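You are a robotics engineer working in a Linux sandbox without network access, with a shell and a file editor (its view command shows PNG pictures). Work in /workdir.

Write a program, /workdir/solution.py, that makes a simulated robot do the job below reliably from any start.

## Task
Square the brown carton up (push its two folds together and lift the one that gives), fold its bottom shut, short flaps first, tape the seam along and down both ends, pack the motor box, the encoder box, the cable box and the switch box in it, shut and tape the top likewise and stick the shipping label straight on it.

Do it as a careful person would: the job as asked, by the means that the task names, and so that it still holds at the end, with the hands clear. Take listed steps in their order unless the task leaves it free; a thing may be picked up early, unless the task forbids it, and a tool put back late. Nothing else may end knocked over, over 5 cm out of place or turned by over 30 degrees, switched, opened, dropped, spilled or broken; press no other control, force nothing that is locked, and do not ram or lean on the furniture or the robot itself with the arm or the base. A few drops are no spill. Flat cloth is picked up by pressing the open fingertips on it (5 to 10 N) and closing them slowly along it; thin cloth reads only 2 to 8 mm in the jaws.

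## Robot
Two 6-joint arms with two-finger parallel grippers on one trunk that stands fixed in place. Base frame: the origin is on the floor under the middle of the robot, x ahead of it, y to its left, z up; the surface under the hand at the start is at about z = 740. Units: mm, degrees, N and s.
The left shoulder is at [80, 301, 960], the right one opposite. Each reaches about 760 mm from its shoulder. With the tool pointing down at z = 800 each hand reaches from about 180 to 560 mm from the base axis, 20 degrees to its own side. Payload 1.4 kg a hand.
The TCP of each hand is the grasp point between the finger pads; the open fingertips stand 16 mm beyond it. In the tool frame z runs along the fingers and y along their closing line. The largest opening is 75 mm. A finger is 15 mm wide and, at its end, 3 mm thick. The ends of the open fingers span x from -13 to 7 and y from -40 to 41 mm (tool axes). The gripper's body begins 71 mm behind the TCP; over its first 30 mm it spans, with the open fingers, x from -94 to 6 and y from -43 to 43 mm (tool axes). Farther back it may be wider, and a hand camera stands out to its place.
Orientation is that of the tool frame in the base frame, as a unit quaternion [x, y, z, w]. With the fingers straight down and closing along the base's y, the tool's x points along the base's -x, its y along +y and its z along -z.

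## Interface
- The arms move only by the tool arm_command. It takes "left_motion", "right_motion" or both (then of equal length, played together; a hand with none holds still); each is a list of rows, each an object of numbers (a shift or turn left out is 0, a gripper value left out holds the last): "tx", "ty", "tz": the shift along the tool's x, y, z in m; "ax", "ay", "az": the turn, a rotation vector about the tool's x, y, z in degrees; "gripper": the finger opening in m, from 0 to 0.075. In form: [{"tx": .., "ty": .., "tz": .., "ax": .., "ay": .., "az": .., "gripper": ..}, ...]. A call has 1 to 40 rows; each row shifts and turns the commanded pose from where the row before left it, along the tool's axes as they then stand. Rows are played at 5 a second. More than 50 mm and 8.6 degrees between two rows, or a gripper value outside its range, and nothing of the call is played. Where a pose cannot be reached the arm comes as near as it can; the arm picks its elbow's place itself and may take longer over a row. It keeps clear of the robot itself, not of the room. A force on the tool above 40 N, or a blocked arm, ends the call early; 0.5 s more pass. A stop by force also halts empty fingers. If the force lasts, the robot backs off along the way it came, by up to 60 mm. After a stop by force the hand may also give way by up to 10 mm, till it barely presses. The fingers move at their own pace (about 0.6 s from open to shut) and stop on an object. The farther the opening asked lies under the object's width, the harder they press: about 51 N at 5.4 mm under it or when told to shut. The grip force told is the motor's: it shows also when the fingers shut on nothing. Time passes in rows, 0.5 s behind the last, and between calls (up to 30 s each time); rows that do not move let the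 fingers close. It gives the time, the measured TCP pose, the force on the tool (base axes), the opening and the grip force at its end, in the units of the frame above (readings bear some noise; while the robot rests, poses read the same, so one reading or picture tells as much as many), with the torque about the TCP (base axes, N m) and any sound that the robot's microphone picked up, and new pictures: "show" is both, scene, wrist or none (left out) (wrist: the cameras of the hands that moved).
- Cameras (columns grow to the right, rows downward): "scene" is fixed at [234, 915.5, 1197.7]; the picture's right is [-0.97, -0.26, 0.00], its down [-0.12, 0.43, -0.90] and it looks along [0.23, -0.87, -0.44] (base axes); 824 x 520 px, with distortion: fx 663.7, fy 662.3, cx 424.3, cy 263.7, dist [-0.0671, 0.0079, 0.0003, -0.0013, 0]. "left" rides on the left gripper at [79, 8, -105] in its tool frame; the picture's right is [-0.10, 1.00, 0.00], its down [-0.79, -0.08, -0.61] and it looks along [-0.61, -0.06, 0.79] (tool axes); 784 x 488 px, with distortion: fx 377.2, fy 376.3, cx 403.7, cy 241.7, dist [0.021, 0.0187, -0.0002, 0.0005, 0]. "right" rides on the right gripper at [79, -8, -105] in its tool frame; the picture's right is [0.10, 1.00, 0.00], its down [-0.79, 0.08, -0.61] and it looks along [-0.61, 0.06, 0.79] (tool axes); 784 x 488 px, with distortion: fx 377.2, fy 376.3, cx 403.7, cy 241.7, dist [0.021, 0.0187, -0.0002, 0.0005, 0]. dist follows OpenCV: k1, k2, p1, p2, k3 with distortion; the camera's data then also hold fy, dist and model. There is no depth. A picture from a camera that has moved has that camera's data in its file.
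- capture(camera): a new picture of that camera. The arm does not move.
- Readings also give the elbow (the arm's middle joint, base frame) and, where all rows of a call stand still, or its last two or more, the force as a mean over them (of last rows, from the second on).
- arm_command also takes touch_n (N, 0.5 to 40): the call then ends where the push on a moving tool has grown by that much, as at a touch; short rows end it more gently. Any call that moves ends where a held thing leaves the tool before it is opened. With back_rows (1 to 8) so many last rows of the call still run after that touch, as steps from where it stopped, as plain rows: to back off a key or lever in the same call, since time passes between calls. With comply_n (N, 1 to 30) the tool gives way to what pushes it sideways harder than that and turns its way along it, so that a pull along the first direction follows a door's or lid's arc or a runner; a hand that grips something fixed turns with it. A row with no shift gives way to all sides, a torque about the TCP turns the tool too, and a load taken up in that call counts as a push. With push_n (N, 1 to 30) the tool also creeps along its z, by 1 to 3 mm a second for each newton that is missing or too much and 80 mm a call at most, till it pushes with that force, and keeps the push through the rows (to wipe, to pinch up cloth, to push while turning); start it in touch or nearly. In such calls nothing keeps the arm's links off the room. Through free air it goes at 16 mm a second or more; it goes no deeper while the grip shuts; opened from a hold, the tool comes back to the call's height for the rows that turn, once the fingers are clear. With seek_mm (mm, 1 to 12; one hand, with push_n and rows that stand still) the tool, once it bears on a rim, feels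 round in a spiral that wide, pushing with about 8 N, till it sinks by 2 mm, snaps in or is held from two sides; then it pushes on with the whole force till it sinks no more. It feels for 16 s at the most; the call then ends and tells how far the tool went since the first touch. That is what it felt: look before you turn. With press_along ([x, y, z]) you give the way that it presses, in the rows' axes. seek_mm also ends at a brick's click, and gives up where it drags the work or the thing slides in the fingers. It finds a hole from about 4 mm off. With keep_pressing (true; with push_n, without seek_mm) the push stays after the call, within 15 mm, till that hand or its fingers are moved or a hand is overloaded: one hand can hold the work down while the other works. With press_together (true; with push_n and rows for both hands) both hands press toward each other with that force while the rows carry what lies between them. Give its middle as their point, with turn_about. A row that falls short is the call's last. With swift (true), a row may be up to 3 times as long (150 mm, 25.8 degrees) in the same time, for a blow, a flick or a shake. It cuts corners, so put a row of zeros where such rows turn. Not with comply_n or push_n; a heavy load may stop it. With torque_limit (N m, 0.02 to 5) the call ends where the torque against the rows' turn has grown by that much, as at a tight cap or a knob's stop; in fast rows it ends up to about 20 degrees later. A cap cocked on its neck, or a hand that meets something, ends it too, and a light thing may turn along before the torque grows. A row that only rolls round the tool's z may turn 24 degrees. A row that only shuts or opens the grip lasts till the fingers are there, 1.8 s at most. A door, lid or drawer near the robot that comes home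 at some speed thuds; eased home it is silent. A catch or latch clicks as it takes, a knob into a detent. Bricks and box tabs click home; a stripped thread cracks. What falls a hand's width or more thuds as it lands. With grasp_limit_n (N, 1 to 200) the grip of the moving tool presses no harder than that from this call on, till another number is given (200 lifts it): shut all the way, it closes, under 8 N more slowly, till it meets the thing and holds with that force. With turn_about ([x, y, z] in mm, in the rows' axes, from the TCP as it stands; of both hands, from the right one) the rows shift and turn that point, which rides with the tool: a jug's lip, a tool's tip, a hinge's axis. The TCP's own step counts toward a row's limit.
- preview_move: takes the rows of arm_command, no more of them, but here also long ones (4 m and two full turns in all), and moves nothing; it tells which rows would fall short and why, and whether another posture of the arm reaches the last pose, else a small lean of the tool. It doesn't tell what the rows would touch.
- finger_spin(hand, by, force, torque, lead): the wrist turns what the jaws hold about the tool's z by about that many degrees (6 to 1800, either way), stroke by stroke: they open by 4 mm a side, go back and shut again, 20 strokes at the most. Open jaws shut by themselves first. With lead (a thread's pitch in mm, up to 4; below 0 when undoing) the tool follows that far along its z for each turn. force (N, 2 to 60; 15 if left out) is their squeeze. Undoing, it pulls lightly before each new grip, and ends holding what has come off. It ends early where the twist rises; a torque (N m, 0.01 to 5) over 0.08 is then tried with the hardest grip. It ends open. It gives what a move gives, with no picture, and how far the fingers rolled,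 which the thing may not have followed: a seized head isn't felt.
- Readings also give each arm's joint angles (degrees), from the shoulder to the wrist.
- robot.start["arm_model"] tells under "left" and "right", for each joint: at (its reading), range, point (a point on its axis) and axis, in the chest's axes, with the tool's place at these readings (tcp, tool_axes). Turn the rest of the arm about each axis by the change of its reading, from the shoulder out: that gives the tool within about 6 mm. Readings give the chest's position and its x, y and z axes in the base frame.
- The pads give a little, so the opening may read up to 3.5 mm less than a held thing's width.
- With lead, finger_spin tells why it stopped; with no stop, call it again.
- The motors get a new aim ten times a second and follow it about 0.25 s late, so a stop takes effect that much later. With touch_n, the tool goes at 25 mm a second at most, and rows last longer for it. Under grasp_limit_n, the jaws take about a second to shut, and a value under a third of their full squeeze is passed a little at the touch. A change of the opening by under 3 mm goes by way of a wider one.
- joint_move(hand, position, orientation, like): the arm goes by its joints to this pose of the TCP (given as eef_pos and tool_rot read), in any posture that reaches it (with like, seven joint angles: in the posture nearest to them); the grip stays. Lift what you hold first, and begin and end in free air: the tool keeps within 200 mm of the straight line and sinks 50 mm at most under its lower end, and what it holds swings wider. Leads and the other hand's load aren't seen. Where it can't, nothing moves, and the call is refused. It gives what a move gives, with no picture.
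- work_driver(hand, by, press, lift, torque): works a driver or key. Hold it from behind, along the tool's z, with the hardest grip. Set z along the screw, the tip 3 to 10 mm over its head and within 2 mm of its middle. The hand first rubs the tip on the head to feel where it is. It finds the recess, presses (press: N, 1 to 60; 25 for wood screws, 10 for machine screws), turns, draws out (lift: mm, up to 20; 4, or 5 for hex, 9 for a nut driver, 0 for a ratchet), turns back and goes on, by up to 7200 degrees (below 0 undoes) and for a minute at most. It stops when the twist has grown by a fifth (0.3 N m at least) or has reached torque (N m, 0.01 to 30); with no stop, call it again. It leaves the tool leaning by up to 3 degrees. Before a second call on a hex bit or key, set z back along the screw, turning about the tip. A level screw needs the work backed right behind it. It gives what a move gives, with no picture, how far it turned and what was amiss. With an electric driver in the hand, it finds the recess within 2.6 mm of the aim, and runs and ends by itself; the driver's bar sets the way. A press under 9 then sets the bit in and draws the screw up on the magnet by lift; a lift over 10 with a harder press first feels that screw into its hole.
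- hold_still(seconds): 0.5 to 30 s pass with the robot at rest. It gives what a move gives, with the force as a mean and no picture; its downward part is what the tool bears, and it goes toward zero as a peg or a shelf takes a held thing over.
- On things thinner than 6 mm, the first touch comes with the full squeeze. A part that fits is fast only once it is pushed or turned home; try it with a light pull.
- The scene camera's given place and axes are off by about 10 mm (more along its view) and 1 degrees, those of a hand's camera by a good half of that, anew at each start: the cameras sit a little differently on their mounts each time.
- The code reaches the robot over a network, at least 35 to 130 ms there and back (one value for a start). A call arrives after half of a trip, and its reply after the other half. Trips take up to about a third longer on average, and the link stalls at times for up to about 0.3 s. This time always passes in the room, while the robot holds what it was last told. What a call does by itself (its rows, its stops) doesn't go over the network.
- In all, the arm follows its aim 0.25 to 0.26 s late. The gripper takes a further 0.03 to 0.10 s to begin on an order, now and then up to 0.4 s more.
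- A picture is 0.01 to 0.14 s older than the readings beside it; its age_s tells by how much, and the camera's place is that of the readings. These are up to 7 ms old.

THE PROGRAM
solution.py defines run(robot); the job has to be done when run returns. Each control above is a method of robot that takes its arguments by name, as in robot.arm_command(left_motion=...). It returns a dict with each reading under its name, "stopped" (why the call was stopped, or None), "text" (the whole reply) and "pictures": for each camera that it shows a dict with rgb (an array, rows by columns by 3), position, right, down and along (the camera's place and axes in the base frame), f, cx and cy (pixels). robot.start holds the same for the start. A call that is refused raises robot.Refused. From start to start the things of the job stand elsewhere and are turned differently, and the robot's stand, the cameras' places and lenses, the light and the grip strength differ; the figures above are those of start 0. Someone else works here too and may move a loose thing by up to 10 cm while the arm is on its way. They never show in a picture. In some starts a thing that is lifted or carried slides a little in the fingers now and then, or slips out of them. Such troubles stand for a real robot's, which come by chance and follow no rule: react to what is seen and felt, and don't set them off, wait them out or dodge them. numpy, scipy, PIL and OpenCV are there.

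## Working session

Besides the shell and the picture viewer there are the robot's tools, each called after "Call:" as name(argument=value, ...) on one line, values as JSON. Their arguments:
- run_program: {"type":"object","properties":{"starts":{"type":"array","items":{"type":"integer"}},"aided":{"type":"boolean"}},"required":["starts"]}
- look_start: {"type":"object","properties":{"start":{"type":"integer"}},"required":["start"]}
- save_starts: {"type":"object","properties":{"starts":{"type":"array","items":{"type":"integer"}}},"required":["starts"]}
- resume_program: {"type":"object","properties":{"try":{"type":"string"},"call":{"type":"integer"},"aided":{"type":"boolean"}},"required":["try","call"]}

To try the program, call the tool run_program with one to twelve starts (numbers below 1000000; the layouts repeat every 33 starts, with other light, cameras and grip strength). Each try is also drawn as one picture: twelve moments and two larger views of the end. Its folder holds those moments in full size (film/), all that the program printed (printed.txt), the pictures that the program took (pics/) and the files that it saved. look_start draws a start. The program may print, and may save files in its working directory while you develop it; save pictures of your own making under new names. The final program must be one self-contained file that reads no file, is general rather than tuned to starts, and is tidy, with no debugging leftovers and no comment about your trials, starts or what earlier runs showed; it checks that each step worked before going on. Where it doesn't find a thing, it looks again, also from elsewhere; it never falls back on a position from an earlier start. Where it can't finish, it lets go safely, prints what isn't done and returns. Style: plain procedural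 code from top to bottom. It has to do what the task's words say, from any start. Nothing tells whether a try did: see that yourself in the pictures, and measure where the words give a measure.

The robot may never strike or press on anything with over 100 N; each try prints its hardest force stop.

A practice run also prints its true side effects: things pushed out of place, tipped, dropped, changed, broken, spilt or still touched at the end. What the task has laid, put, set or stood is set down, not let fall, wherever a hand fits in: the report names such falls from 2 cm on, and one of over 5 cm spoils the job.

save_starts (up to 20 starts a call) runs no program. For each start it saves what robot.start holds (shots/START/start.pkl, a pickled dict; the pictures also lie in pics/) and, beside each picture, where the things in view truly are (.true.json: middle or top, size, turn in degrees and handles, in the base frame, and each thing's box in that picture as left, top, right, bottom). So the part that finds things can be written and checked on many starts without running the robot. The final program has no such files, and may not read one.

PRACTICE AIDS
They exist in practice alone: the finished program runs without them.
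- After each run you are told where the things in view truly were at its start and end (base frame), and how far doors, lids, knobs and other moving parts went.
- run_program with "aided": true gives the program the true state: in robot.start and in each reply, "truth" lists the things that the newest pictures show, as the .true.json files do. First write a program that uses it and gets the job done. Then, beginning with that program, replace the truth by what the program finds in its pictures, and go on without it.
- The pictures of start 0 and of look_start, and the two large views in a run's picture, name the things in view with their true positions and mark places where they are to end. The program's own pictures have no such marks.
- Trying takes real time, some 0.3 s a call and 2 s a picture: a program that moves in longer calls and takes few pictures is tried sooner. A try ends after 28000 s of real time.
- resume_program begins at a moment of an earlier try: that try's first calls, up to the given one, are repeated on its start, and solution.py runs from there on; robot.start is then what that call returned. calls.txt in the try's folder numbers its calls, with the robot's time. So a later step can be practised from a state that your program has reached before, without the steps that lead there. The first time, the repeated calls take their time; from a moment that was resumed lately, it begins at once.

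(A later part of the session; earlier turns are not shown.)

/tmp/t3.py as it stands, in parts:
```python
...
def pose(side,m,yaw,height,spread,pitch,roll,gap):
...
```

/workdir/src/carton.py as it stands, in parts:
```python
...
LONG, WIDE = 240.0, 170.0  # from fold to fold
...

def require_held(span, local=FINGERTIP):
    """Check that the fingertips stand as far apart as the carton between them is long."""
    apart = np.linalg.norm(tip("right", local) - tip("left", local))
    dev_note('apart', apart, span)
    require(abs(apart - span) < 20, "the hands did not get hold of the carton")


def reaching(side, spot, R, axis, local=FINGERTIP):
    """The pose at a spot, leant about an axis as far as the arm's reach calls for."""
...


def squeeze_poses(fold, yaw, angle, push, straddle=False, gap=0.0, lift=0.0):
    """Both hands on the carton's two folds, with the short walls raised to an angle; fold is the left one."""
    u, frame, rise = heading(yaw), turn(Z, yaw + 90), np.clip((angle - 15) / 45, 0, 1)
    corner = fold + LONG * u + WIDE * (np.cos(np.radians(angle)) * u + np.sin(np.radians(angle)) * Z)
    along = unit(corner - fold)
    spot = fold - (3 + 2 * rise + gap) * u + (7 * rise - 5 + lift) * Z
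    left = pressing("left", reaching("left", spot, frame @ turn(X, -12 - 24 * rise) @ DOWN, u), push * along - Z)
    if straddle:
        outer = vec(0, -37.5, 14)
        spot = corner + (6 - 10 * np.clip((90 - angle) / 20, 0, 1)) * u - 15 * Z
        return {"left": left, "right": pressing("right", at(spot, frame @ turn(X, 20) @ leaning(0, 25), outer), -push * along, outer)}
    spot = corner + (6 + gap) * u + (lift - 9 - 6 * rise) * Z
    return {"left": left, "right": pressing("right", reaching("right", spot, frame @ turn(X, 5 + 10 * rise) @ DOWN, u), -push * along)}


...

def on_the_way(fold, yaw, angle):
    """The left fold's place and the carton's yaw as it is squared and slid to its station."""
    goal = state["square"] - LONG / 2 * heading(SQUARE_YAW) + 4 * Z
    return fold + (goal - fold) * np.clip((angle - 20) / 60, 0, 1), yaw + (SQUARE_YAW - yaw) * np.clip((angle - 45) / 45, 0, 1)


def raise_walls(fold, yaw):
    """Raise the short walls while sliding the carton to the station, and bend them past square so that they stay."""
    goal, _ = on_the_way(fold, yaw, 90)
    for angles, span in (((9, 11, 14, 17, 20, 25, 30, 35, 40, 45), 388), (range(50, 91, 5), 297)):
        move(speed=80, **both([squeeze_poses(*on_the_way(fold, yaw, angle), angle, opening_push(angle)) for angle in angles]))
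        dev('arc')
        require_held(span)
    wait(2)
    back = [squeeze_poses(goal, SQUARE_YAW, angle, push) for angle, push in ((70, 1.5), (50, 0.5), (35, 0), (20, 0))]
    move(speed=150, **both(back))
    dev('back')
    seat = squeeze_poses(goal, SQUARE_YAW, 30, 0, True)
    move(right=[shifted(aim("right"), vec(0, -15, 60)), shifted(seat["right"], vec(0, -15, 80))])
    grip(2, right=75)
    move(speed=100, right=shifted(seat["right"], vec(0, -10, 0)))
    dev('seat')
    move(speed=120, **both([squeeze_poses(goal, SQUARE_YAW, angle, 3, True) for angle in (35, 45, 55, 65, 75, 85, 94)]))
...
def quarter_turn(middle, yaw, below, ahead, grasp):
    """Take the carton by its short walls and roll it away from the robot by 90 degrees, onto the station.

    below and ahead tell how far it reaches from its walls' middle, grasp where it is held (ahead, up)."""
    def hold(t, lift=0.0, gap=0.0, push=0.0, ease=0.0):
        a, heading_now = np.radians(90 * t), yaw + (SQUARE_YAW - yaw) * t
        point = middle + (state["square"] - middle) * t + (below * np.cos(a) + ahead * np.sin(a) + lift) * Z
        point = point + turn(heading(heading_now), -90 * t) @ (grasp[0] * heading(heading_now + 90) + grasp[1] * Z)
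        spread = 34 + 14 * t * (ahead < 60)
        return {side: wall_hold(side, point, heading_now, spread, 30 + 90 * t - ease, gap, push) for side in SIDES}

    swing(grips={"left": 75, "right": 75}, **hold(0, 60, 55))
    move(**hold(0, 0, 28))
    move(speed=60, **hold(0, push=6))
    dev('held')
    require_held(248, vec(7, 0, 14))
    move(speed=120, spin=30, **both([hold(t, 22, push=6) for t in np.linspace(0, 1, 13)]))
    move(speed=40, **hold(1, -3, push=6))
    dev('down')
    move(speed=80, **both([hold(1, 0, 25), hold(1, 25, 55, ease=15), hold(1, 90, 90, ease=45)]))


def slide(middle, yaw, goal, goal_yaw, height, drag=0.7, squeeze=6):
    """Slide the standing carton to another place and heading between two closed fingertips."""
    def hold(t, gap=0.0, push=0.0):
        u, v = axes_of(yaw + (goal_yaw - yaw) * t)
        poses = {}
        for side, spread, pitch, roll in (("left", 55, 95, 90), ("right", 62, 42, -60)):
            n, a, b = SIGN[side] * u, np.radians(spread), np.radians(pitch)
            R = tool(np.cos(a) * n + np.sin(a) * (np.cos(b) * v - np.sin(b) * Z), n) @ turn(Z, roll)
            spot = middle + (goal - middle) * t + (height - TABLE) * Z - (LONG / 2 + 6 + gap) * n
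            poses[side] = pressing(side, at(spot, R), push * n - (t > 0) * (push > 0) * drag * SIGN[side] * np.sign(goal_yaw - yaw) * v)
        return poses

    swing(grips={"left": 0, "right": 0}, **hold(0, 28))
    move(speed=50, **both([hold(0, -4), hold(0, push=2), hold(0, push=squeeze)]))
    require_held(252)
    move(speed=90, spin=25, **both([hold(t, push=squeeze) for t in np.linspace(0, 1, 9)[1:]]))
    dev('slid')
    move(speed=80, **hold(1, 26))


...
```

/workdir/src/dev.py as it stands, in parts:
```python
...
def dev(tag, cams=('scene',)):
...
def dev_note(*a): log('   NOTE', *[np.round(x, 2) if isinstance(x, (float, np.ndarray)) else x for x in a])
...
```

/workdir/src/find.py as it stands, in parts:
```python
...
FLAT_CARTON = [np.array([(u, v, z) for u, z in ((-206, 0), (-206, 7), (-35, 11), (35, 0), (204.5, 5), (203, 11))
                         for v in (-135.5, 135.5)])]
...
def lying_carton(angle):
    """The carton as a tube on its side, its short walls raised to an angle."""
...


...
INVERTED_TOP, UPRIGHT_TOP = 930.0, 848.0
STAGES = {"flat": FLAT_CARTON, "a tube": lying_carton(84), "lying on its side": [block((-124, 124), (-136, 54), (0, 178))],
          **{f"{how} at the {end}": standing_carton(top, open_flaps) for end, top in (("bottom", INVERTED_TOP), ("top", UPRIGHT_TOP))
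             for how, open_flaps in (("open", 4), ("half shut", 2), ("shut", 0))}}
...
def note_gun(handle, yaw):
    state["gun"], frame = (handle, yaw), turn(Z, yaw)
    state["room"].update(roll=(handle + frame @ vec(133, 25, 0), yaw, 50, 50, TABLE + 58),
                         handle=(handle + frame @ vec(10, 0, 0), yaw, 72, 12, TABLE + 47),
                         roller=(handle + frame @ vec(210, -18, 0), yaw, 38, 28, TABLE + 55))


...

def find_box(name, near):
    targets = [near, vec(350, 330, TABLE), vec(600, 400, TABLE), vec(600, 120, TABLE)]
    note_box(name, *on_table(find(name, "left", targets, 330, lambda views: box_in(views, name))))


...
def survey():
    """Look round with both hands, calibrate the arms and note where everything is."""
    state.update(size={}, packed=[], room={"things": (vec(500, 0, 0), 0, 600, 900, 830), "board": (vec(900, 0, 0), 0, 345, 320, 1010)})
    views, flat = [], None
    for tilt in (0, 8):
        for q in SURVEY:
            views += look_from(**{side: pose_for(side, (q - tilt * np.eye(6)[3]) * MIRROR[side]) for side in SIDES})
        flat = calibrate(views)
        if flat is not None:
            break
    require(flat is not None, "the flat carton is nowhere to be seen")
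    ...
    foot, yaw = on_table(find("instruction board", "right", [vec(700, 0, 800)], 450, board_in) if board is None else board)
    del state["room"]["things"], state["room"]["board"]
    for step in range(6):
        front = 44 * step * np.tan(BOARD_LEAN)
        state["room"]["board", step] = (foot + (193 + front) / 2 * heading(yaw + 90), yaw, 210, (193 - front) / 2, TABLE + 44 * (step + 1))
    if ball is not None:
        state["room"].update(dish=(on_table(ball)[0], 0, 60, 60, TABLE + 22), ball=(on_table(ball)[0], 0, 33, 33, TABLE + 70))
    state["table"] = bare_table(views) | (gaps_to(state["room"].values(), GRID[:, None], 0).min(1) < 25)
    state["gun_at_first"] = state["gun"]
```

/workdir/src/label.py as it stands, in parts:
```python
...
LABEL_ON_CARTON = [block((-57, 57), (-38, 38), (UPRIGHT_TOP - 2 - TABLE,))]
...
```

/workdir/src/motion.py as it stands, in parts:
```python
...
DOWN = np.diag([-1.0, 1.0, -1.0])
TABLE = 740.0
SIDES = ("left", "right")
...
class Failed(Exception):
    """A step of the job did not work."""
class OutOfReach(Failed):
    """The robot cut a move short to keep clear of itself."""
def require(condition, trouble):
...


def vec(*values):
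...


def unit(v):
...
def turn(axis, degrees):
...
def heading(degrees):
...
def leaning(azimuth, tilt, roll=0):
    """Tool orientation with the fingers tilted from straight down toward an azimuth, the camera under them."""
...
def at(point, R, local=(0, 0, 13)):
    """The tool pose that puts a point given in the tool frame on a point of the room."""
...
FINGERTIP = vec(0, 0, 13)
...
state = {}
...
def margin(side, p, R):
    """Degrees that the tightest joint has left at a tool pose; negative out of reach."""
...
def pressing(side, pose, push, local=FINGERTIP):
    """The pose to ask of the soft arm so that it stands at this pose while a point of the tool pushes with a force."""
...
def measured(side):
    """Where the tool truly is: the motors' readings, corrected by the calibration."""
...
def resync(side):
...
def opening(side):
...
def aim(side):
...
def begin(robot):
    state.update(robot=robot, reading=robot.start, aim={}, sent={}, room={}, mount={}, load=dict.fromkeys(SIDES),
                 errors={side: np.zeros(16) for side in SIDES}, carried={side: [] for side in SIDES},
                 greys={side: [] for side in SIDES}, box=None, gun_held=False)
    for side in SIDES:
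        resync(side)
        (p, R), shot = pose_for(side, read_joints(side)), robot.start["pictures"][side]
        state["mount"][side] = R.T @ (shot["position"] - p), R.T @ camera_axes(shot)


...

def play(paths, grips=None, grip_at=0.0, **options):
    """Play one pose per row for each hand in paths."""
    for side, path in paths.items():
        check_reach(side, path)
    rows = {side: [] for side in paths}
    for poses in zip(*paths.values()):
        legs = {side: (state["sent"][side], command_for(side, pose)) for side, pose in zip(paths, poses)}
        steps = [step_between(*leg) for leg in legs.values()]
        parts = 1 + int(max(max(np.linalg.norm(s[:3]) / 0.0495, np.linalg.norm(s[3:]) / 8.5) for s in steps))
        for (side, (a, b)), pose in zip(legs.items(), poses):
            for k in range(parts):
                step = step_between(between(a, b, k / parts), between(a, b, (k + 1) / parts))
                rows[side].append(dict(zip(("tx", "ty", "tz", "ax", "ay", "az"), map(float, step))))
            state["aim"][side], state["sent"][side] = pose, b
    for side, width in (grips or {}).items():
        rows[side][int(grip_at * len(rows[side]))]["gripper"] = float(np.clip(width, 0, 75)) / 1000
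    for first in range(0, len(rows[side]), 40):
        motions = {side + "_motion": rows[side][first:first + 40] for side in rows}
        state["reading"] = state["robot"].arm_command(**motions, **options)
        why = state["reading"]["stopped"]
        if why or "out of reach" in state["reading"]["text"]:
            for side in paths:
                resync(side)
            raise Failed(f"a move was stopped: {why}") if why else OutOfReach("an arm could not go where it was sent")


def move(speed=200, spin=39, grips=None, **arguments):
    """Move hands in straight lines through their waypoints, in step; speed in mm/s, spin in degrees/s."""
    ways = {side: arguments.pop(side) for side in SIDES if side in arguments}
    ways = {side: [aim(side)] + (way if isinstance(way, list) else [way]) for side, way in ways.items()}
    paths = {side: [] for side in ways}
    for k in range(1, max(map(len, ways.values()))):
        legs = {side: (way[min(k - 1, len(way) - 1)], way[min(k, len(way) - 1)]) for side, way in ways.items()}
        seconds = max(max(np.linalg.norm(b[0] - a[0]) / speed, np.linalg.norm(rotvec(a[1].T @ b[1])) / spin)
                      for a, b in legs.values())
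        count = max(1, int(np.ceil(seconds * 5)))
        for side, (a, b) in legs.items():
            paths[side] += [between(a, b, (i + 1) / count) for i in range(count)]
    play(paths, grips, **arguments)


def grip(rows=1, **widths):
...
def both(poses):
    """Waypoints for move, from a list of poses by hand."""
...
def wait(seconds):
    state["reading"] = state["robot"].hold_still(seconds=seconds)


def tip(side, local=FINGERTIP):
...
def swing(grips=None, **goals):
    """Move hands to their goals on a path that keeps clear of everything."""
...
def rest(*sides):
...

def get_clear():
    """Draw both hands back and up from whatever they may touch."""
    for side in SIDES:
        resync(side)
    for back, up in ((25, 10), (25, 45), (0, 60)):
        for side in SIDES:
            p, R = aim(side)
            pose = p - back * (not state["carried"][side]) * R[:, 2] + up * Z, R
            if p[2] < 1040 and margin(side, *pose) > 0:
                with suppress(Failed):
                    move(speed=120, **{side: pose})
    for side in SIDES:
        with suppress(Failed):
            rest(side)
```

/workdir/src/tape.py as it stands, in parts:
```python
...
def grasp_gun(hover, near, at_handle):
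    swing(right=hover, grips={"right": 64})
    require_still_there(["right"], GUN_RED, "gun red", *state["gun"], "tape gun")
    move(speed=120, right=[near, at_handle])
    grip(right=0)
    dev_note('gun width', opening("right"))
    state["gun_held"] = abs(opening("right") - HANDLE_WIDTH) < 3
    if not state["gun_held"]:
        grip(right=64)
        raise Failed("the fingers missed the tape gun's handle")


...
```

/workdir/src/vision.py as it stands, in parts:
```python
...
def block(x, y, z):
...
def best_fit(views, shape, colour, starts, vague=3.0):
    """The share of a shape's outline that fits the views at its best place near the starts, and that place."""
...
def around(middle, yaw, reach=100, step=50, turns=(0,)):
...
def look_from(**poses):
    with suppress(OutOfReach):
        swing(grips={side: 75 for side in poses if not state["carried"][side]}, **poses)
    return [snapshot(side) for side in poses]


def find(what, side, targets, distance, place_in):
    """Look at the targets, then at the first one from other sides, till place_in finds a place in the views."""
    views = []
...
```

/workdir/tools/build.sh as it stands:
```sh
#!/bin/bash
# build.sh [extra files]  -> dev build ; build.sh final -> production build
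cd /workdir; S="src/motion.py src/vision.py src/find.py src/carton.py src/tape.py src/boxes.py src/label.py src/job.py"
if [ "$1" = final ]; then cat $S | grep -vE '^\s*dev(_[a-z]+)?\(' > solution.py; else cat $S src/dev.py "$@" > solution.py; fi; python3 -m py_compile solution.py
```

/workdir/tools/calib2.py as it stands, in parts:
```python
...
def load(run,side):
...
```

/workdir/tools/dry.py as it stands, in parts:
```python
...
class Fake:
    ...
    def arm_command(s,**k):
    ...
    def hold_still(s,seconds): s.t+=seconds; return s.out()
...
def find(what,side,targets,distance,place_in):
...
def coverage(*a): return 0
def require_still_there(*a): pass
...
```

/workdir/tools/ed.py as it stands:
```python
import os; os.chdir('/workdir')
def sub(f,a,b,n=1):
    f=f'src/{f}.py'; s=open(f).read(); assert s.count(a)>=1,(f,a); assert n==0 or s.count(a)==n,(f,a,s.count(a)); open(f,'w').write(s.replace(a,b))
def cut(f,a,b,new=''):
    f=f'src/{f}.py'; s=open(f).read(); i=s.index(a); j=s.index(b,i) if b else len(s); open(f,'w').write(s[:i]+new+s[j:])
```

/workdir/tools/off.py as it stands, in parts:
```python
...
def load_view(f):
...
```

View /tmp/a.png

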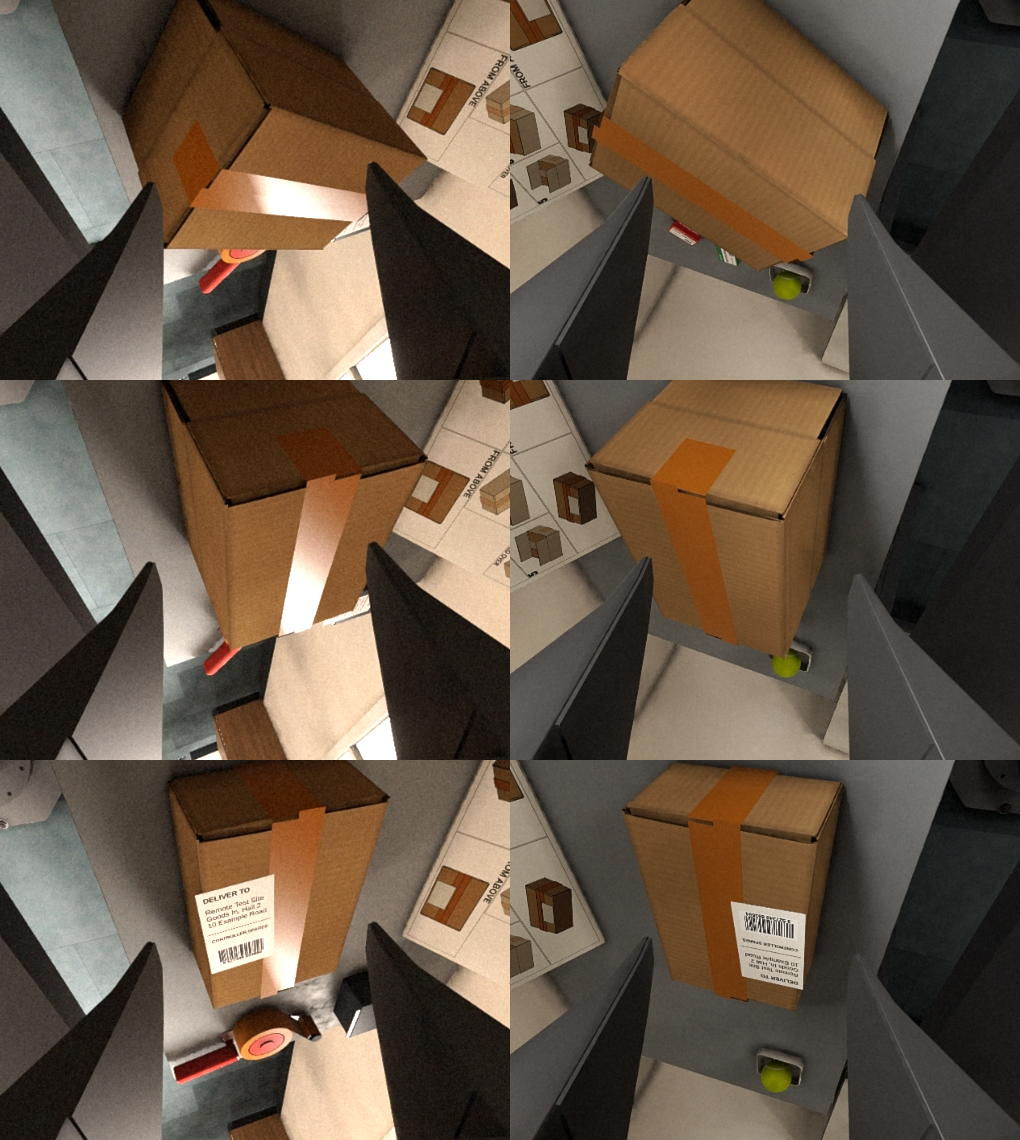

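```bash
cd /workdir && for r in runs/0[5-8]*/log.txt; do if grep -q "heard.*rip" $r; then echo "== $r"; grep -E 'heard.*(rip|snap)|ROLL' $r | sed -E 's/ [LR]\[[^]]*\] e\[[^]]*\]//g; s/ w2[12]\.[0-9]//; s/ rt=[0-9]+//' | cut -c1-130 | tr '\n' '|' | sed 's/  */ /g' | cut -c1-1100; echo; fi; done | tail -22
```

```text
== runs/059_start4/log.txt
(np.float64(29.088768534553648), 12, 15, 0, 3) s 29 z 11 ['heard: rip']|(np.float64(49.08876853455365), 12, 15, 0, 3) s 44 z 11 ['heard: rip']|(np.float64(72.03276118405846), 12, 15, 0, 6) s 71 z 11 ['heard: rip']|(np.float64(86.03276118405846), 12, 15, 0, 6) s 78 z 12 ['heard: rip']|

== runs/061_start4/log.txt
 ROLLER s -134 v -5 z -66 lean -1 true lean 2 s -138 z -66 F [-8.8 -0.7 -2.1]|#87 [-133.7 -30. 0. 6.5 -0.5] s -134 z -40 v -6 ['heard: rip'] |#88 [-133.7 4.9 0. 6.5 -0.5] s -135 z -7 v -6 ['heard: rip'] | ROLLER s -135 v -6 z -7 lean -1 true lean 2 s -137 z -7 F [-6.4 -0.2 -5.3]|#91 [-118.8 12. 4. 0. 8. ] s -109 z 8 v -4 ['heard: rip'] | ROLLER s -109 v -4 z 8 lean 2 true lean 4 s -102 z 10 F [-2.4 1.9 6.6]|#93 [-92.8 12. 5. 0. 8. ] s -99 z 8 v -2 ['heard: rip'] |#94 [-10 12 10 0 8] s -18 z 8 v -2 ['heard: rip, rip'] | ROLLER s -18 v -2 z 8 lean 11 true lean 12 s -13 z 10 F [-0.7 0.6 4.9]|

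== runs/062_start4/log.txt
 ROLLER s -21 v 0 z 11 lean 11 true lean 13 s -16 z 10 F [-1.1 0.2 4.7]|#98 [95 12 38 0 8] s 84 z 12 v -6 ['heard: rip, rip, rip'] | ROLLER s 84 v -6 z 12 lean 40 true lean 40 s 88 z 8 F [-2.4 -0.5 6.6]|#102 [121.4 12. 42. 0. 8. ] s 107 z 12 v -8 ['heard: rip'] | ROLLER s 107 v -8 z 12 lean 44 true lean 45 s 108 z 8 F [-2. -3.1 2. ]|#105 [136. -5.9 55. -7. ] s 122 z 7 v -9 ['heard: rip'] | ROLLER s 122 v -9 z 7 lean 58 true lean 58 s 129 z 1 F [ 4. -3.2 -2.3]|#108 [136 -66 55 -7] s 128 z -61 v -6 ['heard: rip'] | ROLLER s 128 v -6 z -61 lean 58 true lean 58 s 134 z -65 F [ 5.9 -1.1 -2. ]|#110 [235 -58 23] s 238 z -64 v 0 ['heard: snap'] | ROLLER s 238 v 0 z -64 lean 23 true lean 23 s 245 z -71 F [ 1.3 -0.7 -5.4]| ROLLER s 238 v 0 z -64 lean 23 true lean 23 s 246 z -71 F [-0.4 -0.7 -4.5]|

== runs/078_start4/log.txt
 ROLL [-170 -62 0] s -167 z -62 v -3|#278 t=550.5 F[ 7.2 -5.6 -2.9] heard: rip| ROLL [-136. -62.1 0. 7. ] s -131 z -65 v -5|#279 t=551.8 F[ 5.8 -6.1 -5.4] heard: snap, rip| ROLL [-130.5 -30. 0. 7. -0.5] s -131 z -35 v -3|#280 t=553.0 F[ 8.1 -3.6 -4.5] heard: rip| ROLL [-130.5 -2.1 0. 7. -0.5] s -131 z -7 v -4| ROLL [-119.5 24. 4. ] s -118 z 24 v -0|#283 t=557.9 F[-1.5 -0.5 3. ] heard: rip| ROLL [-125. 12. 4. 0. 8.] s -113 z 6 v -13|#284 t=560.7 F[ 0.7 -1.6 3.7] heard: rip, rip| ROLL [-10 12 10 0 8] s -22 z 6 v -7|#288 t=568.2 F[ 0.8 -1.3 4.7] heard: rip, rip, rip| ROLL [95 12 38 0 8] s 83 z 8 v -9|#291 t=573.5 F[0.5 2.5 3.4] heard: rip| ROLL [126.3 12. 42. 0. 8. ] s 113 z 8 v -11| ROLL [149.5 -14. 50. ] s 142 z 17 v -3| ROLL [139.5 -47.3 50. -7. ] s 128 z 31 v -1| ROLL [139.5 -64. 46. -7. ] s 121 z 39 v -0| ROLL [230 -22 22] s 128 z 31 v 11|

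== runs/079_start4/log.txt
 ROLL [-170 -62 0] s -169 z -60 v -1|#283 t=571.2 F[ 4.5 -6.8 -3.2] heard: rip| ROLL [-136. -63.8 0. 7. ] s -130 z -64 v -1|#284 t=572.8 F[ 7.5 -4.7 -4.5] heard: snap, rip| ROLL [-130.2 -30. 0. 7. -0.5] s -130 z -34 v -2|#285 t=573.9 F[ 3.8 -7. -6.5] heard: rip| ROLL [-130.2 -3.3 0. 7. -0.5] s -130 z -8 v -2| ROLL [-119.2 24. 4. ] s -117 z 20 v -1|#288 t=578.8 F[-0.3 1.3 6.1] heard: rip| ROLL [-125.2 12. 4. 0. 8. ] s -121 z 6 v -12|#289 t=581.6 F[-0.2 -1.7 2.8] heard: rip, rip| ROLL [-10 12 10 0 8] s -27 z 8 v -7|#293 t=589.2 F[1.4 0. 2.5] right hand out of reach, approached as far as the arm can: row 16 (row 16: the arm would meet the oth| ROLL [95 12 38 0 8] s 81 z 10 v -6| ROLL [129.2 12. 42. 0. 8. ] s 82 z 9 v -5| ROLL [149.8 -14. 50. ] s 82 z 9 v -5| ROLL [139.8 -39.5 50. -7. ] s 82 z 9 v -5| ROLL [139.8 -64. 46. -7. ] s 82 z 9 v -5| ROLL [230 -22 22] s 82 z 9 v -5|

== runs/080_start4/log.txt
 ROLL [-170 -62 0] s -166 z -60 v -2|#283 t=570.7 F[ 7.7 -4.3 -3. ] heard: rip| ROLL [-136. -64.2 0. 7. ] s -131 z -66 v -6|#284 t=572.0 F[ 5.3 -4.9 -4.9] heard: snap, rip| ROLL [-130.8 -30. 0. 7. -0.5] s -131 z -36 v -5|#285 t=573.4 F[ 6.1 -4.9 -6.1] heard: rip| ROLL [-130.8 -1. 0. 7. -0.5] s -131 z -8 v -5| ROLL [-119.8 24. 4. ] s -117 z 24 v 0|#288 t=578.2 F[0.8 1.2 4.9] heard: rip| ROLL [-126.6 12. 4. 0. 8. ] s -112 z 6 v -5|#289 t=581.2 F[ 2.6 -0.3 4.4] heard: rip, rip| ROLL [-10 12 10 0 8] s -17 z 7 v -1|#293 t=589.0 F[ 0.4 -3.2 3.6] heard: rip, rip, rip| ROLL [95 12 38 0 8] s 86 z 7 v -7|#296 t=594.1 F[ 1.6 -1.2 3.4] heard: rip| ROLL [122.8 12. 42. 0. 8. ] s 111 z 7 v -6| ROLL [149.2 -14. 50. ] s 152 z -12 v 3|#298 t=598.7 F[-6.1 4.7 -2.4] heard: rip| ROLL [139.2 -18.1 50. -7. ] s 128 z -15 v -11|#300 t=600.4 F[-5.2 3.2 -2.4] heard: rip, snap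, rip| ROLL [139.2 -64. 46. -7. ] s 128 z -57 v -7|#302 t=602.6 F[-0.7 -3.7 -4.1] heard: snap| ROLL [230 -22 22] s 233 z -24 v -3|

== runs/086_start4/log.txt
 ROLL [-170 -62 0] s -167 z -66 v -4| ROLL [-136. -58.3 0. 7. ] s -128 z -62 v -6|#195 t=311.6 roll F[ 6.8 -4.7 -6.5] heard: rip| ROLL [-127.7 -30. 0. 7. -0.5] s -127 z -39 v -4|#196 t=312.9 roll F[ 4.9 -4.8 -2.8] heard: rip| ROLL [-127.7 1.9 0. 7. -0.5] s -123 z -2 v -2|#198 t=315.4 roll F[ 1.2 -0.4 -3.7] heard: snap, rip| ROLL [-116.7 24. 4. ] s -114 z 24 v 1| ROLL [-123.3 12. 4. 0. 8. ] s -108 z 3 v -6|#201 t=320.9 roll F[ 2.9 -0.3 6.1] heard: rip, rip| ROLL [-10 12 10 0 8] s -17 z 5 v -1|#205 t=328.5 roll F[ 0.1 -0.8 3. ] heard: rip, rip| ROLL [95 12 38 0 8] s 89 z 7 v -2|#208 t=333.8 roll F[-0.2 -1.8 2.9] heard: rip| ROLL [123.1 12. 42. 0. 8. ] s 114 z 7 v -5| ROLL [152.3 -14. 50. ] s 154 z -11 v 1|#211 t=338.4 roll F[-6. 4.7 -3.4] heard: rip| ROLL [142.3 -19. 50. -7. ] s 126 z -11 v -12|#213 t=340.1 roll F[-5. 3.2 -2.5] heard: rip| ROLL [142.3 -64. 46. -7. ] s 127 z -53 v -7|#215 t=342.3 roll F[ 1. -0.9 -7.9] heard: snap| ROLL [230 -22 22] s 235 z -23 v 2| ROLL [-170 -62 0] s -168 z -60 v -3|#401 t=696.0 roll F[ 8.9 -5. -3.1] heard: rip| ROLL [-136. -63.8 0. 7. ] s -124 z -68 v
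```

```bash
cd /workdir && python3 - <<'EOF'
import cv2,numpy as np
R='runs/086_start4/'
def c(f,x0,y0,x1,y1,k=4): return cv2.resize(np.clip(cv2.imread(R+f+'.png')[y0:y1,x0:x1]*1.5,0,255).astype('uint8'),None,fx=k,fy=k,interpolation=cv2.INTER_CUBIC)
a=c('s085_findcarton_right',260,65,400,175); b=c('s084_findcarton_left',400,55,540,165); d=c('s153_findcarton_right',290,20,430,130); e=c('s152_findcarton_left',370,15,510,125)
cv2.imwrite('/tmp/a.png',np.vstack([np.hstack([a,b]),np.hstack([d,e])]))
EOF
```

```text
(no output)
```

View /tmp/a.png

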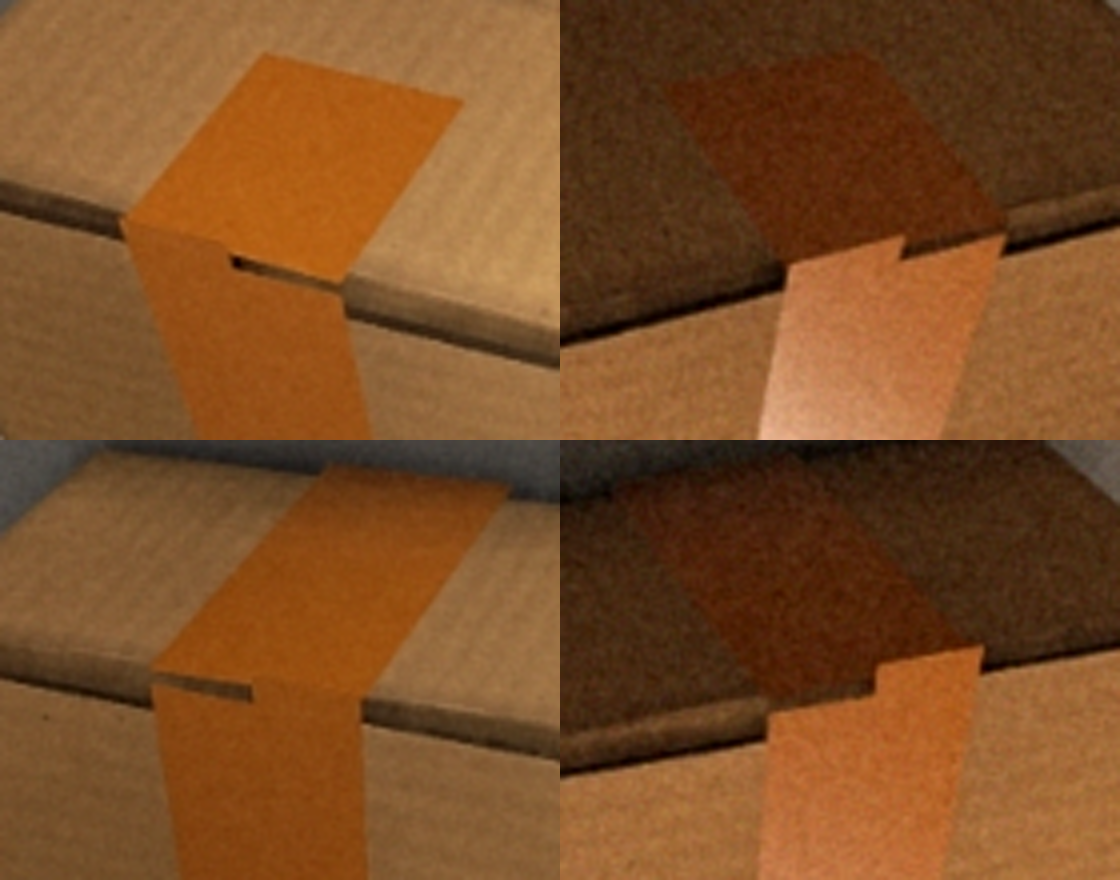

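```bash
cd /workdir && grep -B4 -A3 "left the tool" runs/068_start4/log.txt | cut -c1-330; grep -B3 -A6 "left the tool" runs/086_start4/log.txt | cut -c1-300 | head -14; grep -l -i "slip\|left the tool" runs/*/*.txt | head -20; cat runs/086_start4/calls.txt | sed -n '326,330p' | cut -c1-200
```

```text
#225 t=412.2 rt=113  L[514.  438.2 817.2] e[ 1.7 -2.8  4.2] F[-3.3  0.6 -0.4] w74.0 
#226 t=413.3 rt=114  L[516.1 438.1 768.5] e[ 3.8 -2.9  5.5] F[-1.   0.1  1.5] w74.0 
#227 t=414.8 rt=117  L[515.9 438.9 768.9] e[ 3.6 -2.1  5.9] F[-2.3 -1.   1.2] w47.5 
#228 t=416.0 rt=120  L[510.8 438.6 808.9] e[-1.5 -2.4 -4.1] F[ 0.3  0.  -1.2] w47.5 
#229 t=420.5 rt=127  L[ 535.    41.5 1005.4] e[105.3 120.8  20.4] F[ 6.6 -2.7  2.2] w42.3 heard: thud ; stopped in row 19 (left hand): the held thing left the tool; the commanded pose is now the measured one
#230 t=423.9 rt=130  L[460.2 -61.1 815. ] e[-2.7  0.   2. ] F[-4.3  3.6  0.8] w42.3 
#231 t=425.3 rt=132  L[458.9 -62.2 772.3] e[-4.  -1.1  3.3] F[-3.6  3.3  1.2] w42.3 
snap s10_in_scene call 232
snap s112_grasped_scene call 326
   TRUE c[486.0, 21.0, 792.0] yaw-92.0 tilt90 bato=-1 lebo=90 leto=1 lewa=88 ribo=90 rito=1
#327 t=556.1 pick_box L[602.8 455.5 807.7] e[-1.8 -1.2 -5.3] F[ 5.9  1.4 -1.7] w44.1 
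#328 t=558.4 set_box_down L[385.4 349.1 811.8] e[ 1.4 -0.9 -1.2] F[ 1.  -0.1  0.5] w37.3 stopped in row 6 (left hand): the held thing left the tool; the commanded pose is now the measured one
   TROUBLE a move was stopped: stopped in row 6 (left hand): the held thing left the tool; the commanded pose is now the measured one ['pack:1834', 'move_a_box:1627', 'bring_nearer:1612', 'set_box_down:1544']
snap s113_trouble_scene call 329
   TRUE c[486.0, 21.0, 792.0] yaw-92.0 tilt90 babo=90 bato=-1 frto=-1 lebo=90 leto=1 lewa=88 rito=1
#330 t=559.2 get_clear L[383.4 348.8 818.5] e[-2.  -0.3 -3.3] F[-0.9 -0.1 -0.6] w37.3 
#331 t=560.2 get_clear R[ 282.8 -332.6 1069.8] e[ 1.3  1.5 -1.1] F[-0.9  0.3 -1.6] w74.9 
#332 t=561.1 get_clear L[384.4 347.7 863.5] e[-1.  -1.4 -3.2] F[-0.3  1.1 -1.5] w37.3 
#333 t=562.3 get_clear L[383.5 348.6 925.1] e[-1.9 -0.5 -1.6] F[-2.9 -0.2 -2.4] w37.3 
runs/052_start4/log.txt
runs/068_start4/log.txt
runs/086_start4/log.txt
runs/086_start4/printed.txt
326 554.9 s capture
327 556.1 s arm_command
328 558.4 s arm_command
329 558.4 s capture
330 559.2 s arm_command
```

```bash
cd /workdir && tools/build.sh && cat >> tools/off.py <<'EOF'
def load_with_state(run,n):
    f=glob.glob(f'/workdir/runs/{run}/s{n:03d}_*.pkl')[0]; state.update(pickle.load(open(f,'rb'))['state']); return load_view(f)
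dev_fit=lambda *a:None
EOF
cat > /tmp/t1.py <<'EOF'
exec(open('/workdir/tools/off.py').read())
for ns,end in (((61,62),'bottom'),((64,65),'bottom'),((68,69),'bottom'),((81,82),'bottom'),((121,122),'top'),((124,125),'top'),((141,142),'top')):
    V=[load_with_state('086_start4',n) for n in ns]; o=[]
    for how in ('open','half shut','shut'):
        f,p=best_fit(V,STAGES[f'{how} at the {end}'],'card',around(*state['carton'],turns=(-20,0,20)),5); o.append((how,round(f,2)))
        if state['stage'].startswith(how): P=p
    S=lambda h:STAGES[f'{h} at the {end}']
    print(ns,state['stage'],o,'short',[round(coverage([v],S('open'),P,'card',S('half shut')),2) for v in V],'long',[round(coverage([v],S('half shut'),P,'card',S('shut')),2) for v in V])
V=[load_with_state('086_start4',n) for n in (152,153)]
m,yaw=state['carton']; t=time.time()
print(m,yaw,best_fit(V,LABEL_ON_CARTON,'white',around(m-42*heading(yaw+90),yaw,30,30)),time.time()-t, V[0]['truth'].get('shipping label'))
EOF
python3 /tmp/t1.py
```

```text
(61, 62) open at the bottom [('open', np.float64(0.92)), ('half shut', np.float64(0.63)), ('shut', np.float64(0.58))] short [np.float64(0.88), np.float64(0.94)] long [np.float64(0.93), np.float64(0.93)]
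(64, 65) half shut at the bottom [('open', np.float64(0.75)), ('half shut', np.float64(0.81)), ('shut', np.float64(0.62))] short [np.float64(0.05), np.float64(0.06)] long [np.float64(0.94), np.float64(0.92)]
(68, 69) half shut at the bottom [('open', np.float64(0.78)), ('half shut', np.float64(0.87)), ('shut', np.float64(0.58))] short [np.float64(0.04), np.float64(0.08)] long [np.float64(0.95), np.float64(0.9)]
(81, 82) shut at the bottom [('open', np.float64(0.56)), ('half shut', np.float64(0.54)), ('shut', np.float64(0.84))] short [np.float64(0.0), np.float64(0.09)] long [np.float64(0.02), np.float64(0.07)]
(121, 122) open at the top [('open', np.float64(0.9)), ('half shut', np.float64(0.66)), ('shut', np.float64(0.49))] short [np.float64(0.78), np.float64(0.85)] long [np.float64(0.91), np.float64(0.93)]
(124, 125) half shut at the top [('open', np.float64(0.7)), ('half shut', np.float64(0.7)), ('shut', np.float64(0.5))] short [np.float64(0.32), np.float64(0.0)] long [np.float64(0.92), np.float64(0.88)]
(141, 142) shut at the top [('open', np.float64(0.48)), ('half shut', np.float64(0.46)), ('shut', np.float64(0.67))] short [np.float64(0.0), np.float64(0.13)] long [np.float64(0.21), np.float64(0.05)]
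[408.2  25.8 740. ] -90.62768599080695 (np.float64(0.65), array([356.4,  28.1, -87. ])) 0.06003713607788086 {'name': 'shipping label', 'centre': [356.0, 34.0, 845.0], 'size': [76.0, 114.0, 0.0], 'yaw': 3.0, 'tilt': 0, 'foot_top_z': [845.0, 845.0]}
```

```bash
cd /workdir && cp -r src/*.py src/old/ 2>/dev/null; python3 - <<'EOF'
exec(open('tools/ed.py').read())
# ---------------- motion
sub('motion','''                 greys={side: [] for side in SIDES}, box=None, gun_held=False)''',
'''                 greys={side: [] for side in SIDES}, heard=[], box=None, gun_held=False, gun_touched=False)''')
sub('motion','''def play(paths, grips=None, grip_at=0.0, **options):''','''def order(control, **arguments):
    """Work a control of the robot; returns why it fell short, or None."""
    try:
        reply = state["reading"] = control(**arguments)
    except state["robot"].Refused as why:
        return Failed(f"a move was refused: {why}")
    state["heard"] += [sound for line in reply["text"].splitlines() if line.startswith("heard: ") for sound in line[7:].split(", ")]
    if reply["stopped"]:
        return Failed(f"a move was stopped: {reply['stopped']}")
    return OutOfReach("an arm could not go where it was sent") if "out of reach" in reply["text"] else None


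def play(paths, grips=None, grip_at=0.0, **options):''')
cut('motion','''        state["reading"] = state["robot"].arm_command(**motions, **options)''','''def move(''','''        trouble = order(state["robot"].arm_command, **motions, **options)
        if trouble:
            for side in paths:
                resync(side)
            raise trouble


''')
sub('motion','''    state["reading"] = state["robot"].hold_still(seconds=seconds)''','''    order(state["robot"].hold_still, seconds=seconds)''')
cut('motion','def get_clear():',None,'''def settle(side):
    """After a stop the pose that the motors aim at is known only roughly; name it to them anew."""
    p, R = state["sent"][side]
    order(state["robot"].joint_move, hand=side, position=p.tolist(), orientation=Rotation.from_matrix(R).as_quat().tolist(),
          like=state["reading"][side + "_joint angles"])


def get_clear():
    """Draw both hands back and up from whatever they may touch."""
    state["aim"] = {side: measured(side) for side in SIDES}
    for back, up in ((25, 10), (25, 45), (0, 60)):
        poses = {side: (p - back * (not state["carried"][side]) * R[:, 2] + up * Z, R) for side, (p, R) in state["aim"].items()}
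        poses = {side: pose if pose[0][2] < 1080 and margin(side, *pose) > 0 else aim(side) for side, pose in poses.items()}
        with suppress(Failed):
            move(speed=120, **poses)
    for side in SIDES:
        with suppress(Failed):
            rest(side)
            settle(side)
''')
sub('vision','''    with suppress(OutOfReach):
        swing(grips={side: 75 for side in poses if not state["carried"][side]}, **poses)
''','''    try:
        swing(grips={side: 75 for side in poses if not state["carried"][side]}, **poses)
    except OutOfReach:
        for side in poses:
            settle(side)
''')
# ---------------- squaring
sub('carton','''def require_held(span, local=FINGERTIP):
    """Check that the fingertips stand as far apart as the carton between them is long."""
    apart = np.linalg.norm(tip("right", local) - tip("left", local))
    dev_note('apart', apart, span)
    require(abs(apart - span) < 20, "the hands did not get hold of the carton")
''','''def apart(local=FINGERTIP):
    return np.linalg.norm(tip("right", local) - tip("left", local))


def require_held(span, local=FINGERTIP, tolerance=20):
    """Check that the fingertips stand as far apart as the carton between them is long."""
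    dev_note('apart', apart(local), span)
    require(abs(apart(local) - span) < tolerance, "the hands have no hold of the carton")
''')
cut('carton','def squeeze_poses(','def on_the_way(','''def right_fold(fold, yaw, angle):
    return fold + (LONG + WIDE * np.cos(np.radians(angle))) * heading(yaw) + WIDE * np.sin(np.radians(angle)) * Z


def squeeze_poses(fold, yaw, angle, push, straddle=False, gap=0.0, lift=0.0):
    """Both hands on the carton's two folds, with the short walls raised to an angle; fold is the left one.

    The flat carton gives only if the left fingertip pushes low on its fold and the right finger overhangs the other."""
    u, frame, rise = heading(yaw), turn(Z, yaw + 90), np.clip((angle - 15) / 45, 0, 1)
    corner = right_fold(fold, yaw, angle)
    along = unit(corner - fold)
    spot = fold - (3 + 2 * rise + gap) * u + (7 * rise - 5 + lift) * Z
    left = pressing("left", reaching("left", spot, frame @ turn(X, -24 - 12 * rise) @ DOWN, u), push * along - min(push, 4 - 3 * rise) * Z)
    if straddle:
        outer = vec(0, -37.5, 14)
        spot = corner + (6 - 10 * np.clip((90 - angle) / 20, 0, 1)) * u - 15 * Z
        return {"left": left, "right": pressing("right", at(spot, frame @ turn(X, 20) @ leaning(0, 25), outer), -push * along, outer)}
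    spot = corner + (6 + gap) * u + (lift - 9 - 6 * rise) * Z
    return {"left": left, "right": pressing("right", reaching("right", spot, frame @ turn(X, 19 * rise - 4) @ DOWN, u), -push * along)}


def left_fold(middle, yaw, angle=0):
    return middle - (LONG + WIDE * np.cos(np.radians(angle))) / 2 * heading(yaw) + 4 * Z


''')
cut('carton','def raise_walls(','''    back = [squeeze''','''def rising(fold, yaw, angles, most):
    """Waypoints that raise the short walls through these angles, with the push that each needs."""
    return both([squeeze_poses(*on_the_way(fold, yaw, angle), angle, min(most, 4.2 / np.sin(np.radians(angle)))) for angle in angles])


def take_folds(middle, yaw, angle):
    """Set the closed fingertips on the two folds of the carton as it lies; returns the left fold."""
    fold, gap, low = left_fold(middle, yaw, angle), 9 + angle / 3, max(angle - 6, 1.4)
    swing(grips={"left": 0, "right": 0}, **squeeze_poses(fold, yaw, low, 0, gap=gap, lift=110))
    require_still_there(SIDES, STAGES[state["stage"]], "card", middle, yaw, "carton")
    move(**squeeze_poses(fold, yaw, low, 0, gap=gap, lift=14))
    move(speed=30, **squeeze_poses(fold, yaw, low, 0, gap=gap, lift=-5))
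    move(speed=50, **squeeze_poses(fold, yaw, low, 6))
    require_held(np.linalg.norm(right_fold(fold, yaw, angle) - fold) + 9, tolerance=20 + angle / 2)
    return fold


def crack_open(fold, yaw):
    """Push the two folds together and lift the right one; push harder for as long as the carton stays flat."""
    angles = (9, 11, 14, 17, 20, 25, 30, 35)
    for push in (17, 21, 25):
        move(speed=70, **both([squeeze_poses(fold, yaw, 8, now) for now in (6, push, push, push)]))
        move(speed=80, **rising(fold, yaw, angles, push))
        dev_note('cracked', push, apart())
        if apart() < 408:
            return
        move(speed=80, **rising(fold, yaw, angles[::-1], 7))
    move(speed=50, **both([squeeze_poses(fold, yaw, 1.4, 4), squeeze_poses(fold, yaw, 1.4, 0, gap=9)]))
    raise Failed("the carton does not give")


def raise_walls(fold, yaw, first):
    """Raise the short walls while sliding the carton to the station, and bend them past square so that they stay."""
    goal, _ = on_the_way(fold, yaw, 90)
    move(speed=80, **rising(fold, yaw, range(first + 5, 91, 5), 17))
    dev('arc')
    require_held(292, tolerance=30)
    wait(2)
''')
sub('carton','''    dev('down')
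''','''    dev('down')
    require_held(248, vec(7, 0, 14))
''')
sub('carton','''    dev('slid')
''','''    dev('slid')
    dev_note('slid', apart())
''')
# ---------------- stages
sub('find','''STAGES = {"flat": FLAT_CARTON, "a tube": lying_carton(84), "lying on its side": [block((-124, 124), (-136, 54), (0, 178))],
''','''OPENINGS = {"flat": 0, "a little open": 20, "half open": 40, "nearly square": 60, "a tube": 84}
STAGES = {**{stage: lying_carton(angle) if angle else FLAT_CARTON for stage, angle in OPENINGS.items()},
          "lying on its side": [block((-124, 124), (-136, 54), (0, 178))],
''')
sub('find','''    state["gun"], frame = (handle, yaw), turn(Z, yaw)
''','''    state["gun"], frame = (handle, yaw), turn(Z, yaw)
    if not state["gun_touched"]:
        state["gun_at_first"] = state["gun"]
''')
sub('find','''    state["gun_at_first"] = state["gun"]
''','',0) if False else None
s=open('src/find.py').read(); assert s.endswith('''    state["gun_at_first"] = state["gun"]\n'''); open('src/find.py','w').write(s[:-len('''    state["gun_at_first"] = state["gun"]\n''')])
sub('find','''def find_box(name, near):
    targets = [near, vec(350, 330, TABLE), vec(600, 400, TABLE), vec(600, 120, TABLE)]''','''def flaps_stand(views, end, how, folded):
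    """Whether the views show the flaps that stand up at one stage and are folded at the next."""
    middle, yaw = state["carton"]
    share = max(coverage([view], STAGES[f"{how} at the {end}"], (*middle[:2], yaw), "card", STAGES[f"{folded} at the {end}"]) for view in views)
    dev_note('flaps', how, share)
    return share > 0.65


def find_box(name, near):
    targets = [near, vec(350, 330, TABLE), vec(600, 400, TABLE), vec(600, 120, TABLE), vec(260, 100, TABLE)]''')
sub('find','''    state.update(size={}, packed=[], room=''','''    state.update(size={}, packed=[], stacks={across: 0 for across in STACK_OF.values()}, room=''') if False else None
sub('tape','''    grip(right=0)
    dev_note('gun width', opening("right"))
''','''    state["gun_touched"] = True
    grip(right=0)
    dev_note('gun width', opening("right"))
''')
EOF
grep -n "heard" runs/086_start4/log.txt | head -3 | cut -c1-250; python3 - <<'EOF'
import pickle,glob
f=sorted(glob.glob('/workdir/runs/086_start4/s074*.pkl'))[0]; print(pickle.load(open(f,'rb'))['reading'].keys())
EOF
```

```text
134:#92 t=120.4 get_clear L[ 292.5  338.2 1034.5] e[ 2.5  8.2 -5.5] F[2.3 1.7 3.1] w0.0 heard: thud
292:#195 t=311.6 roll R[ 549.5  -95.3 1080.1] e[ 51.8 -35.   12.2] F[ 6.8 -4.7 -6.5] w22.0 heard: rip
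294:#196 t=312.9 roll R[ 548.9  -92.7 1116.7] e[ 50.7 -32.5  15.3] F[ 4.9 -4.8 -2.8] w22.0 heard: rip
dict_keys(['stopped', 'time', 'left_eef_pos', 'left_tool_rot', 'left_wrist_force', 'left_moment', 'left_gripper_width', 'left_grasp_force', 'left_joint angles', 'left_elbow', 'right_eef_pos', 'right_tool_rot', 'right_wrist_force', 'right_moment', 'right_gripper_width', 'right_grasp_force', 'right_joint angles', 'right_elbow', "right joints allow a turn about the tool's z of", 'chest position', 'chest axes', 'heard'])
```

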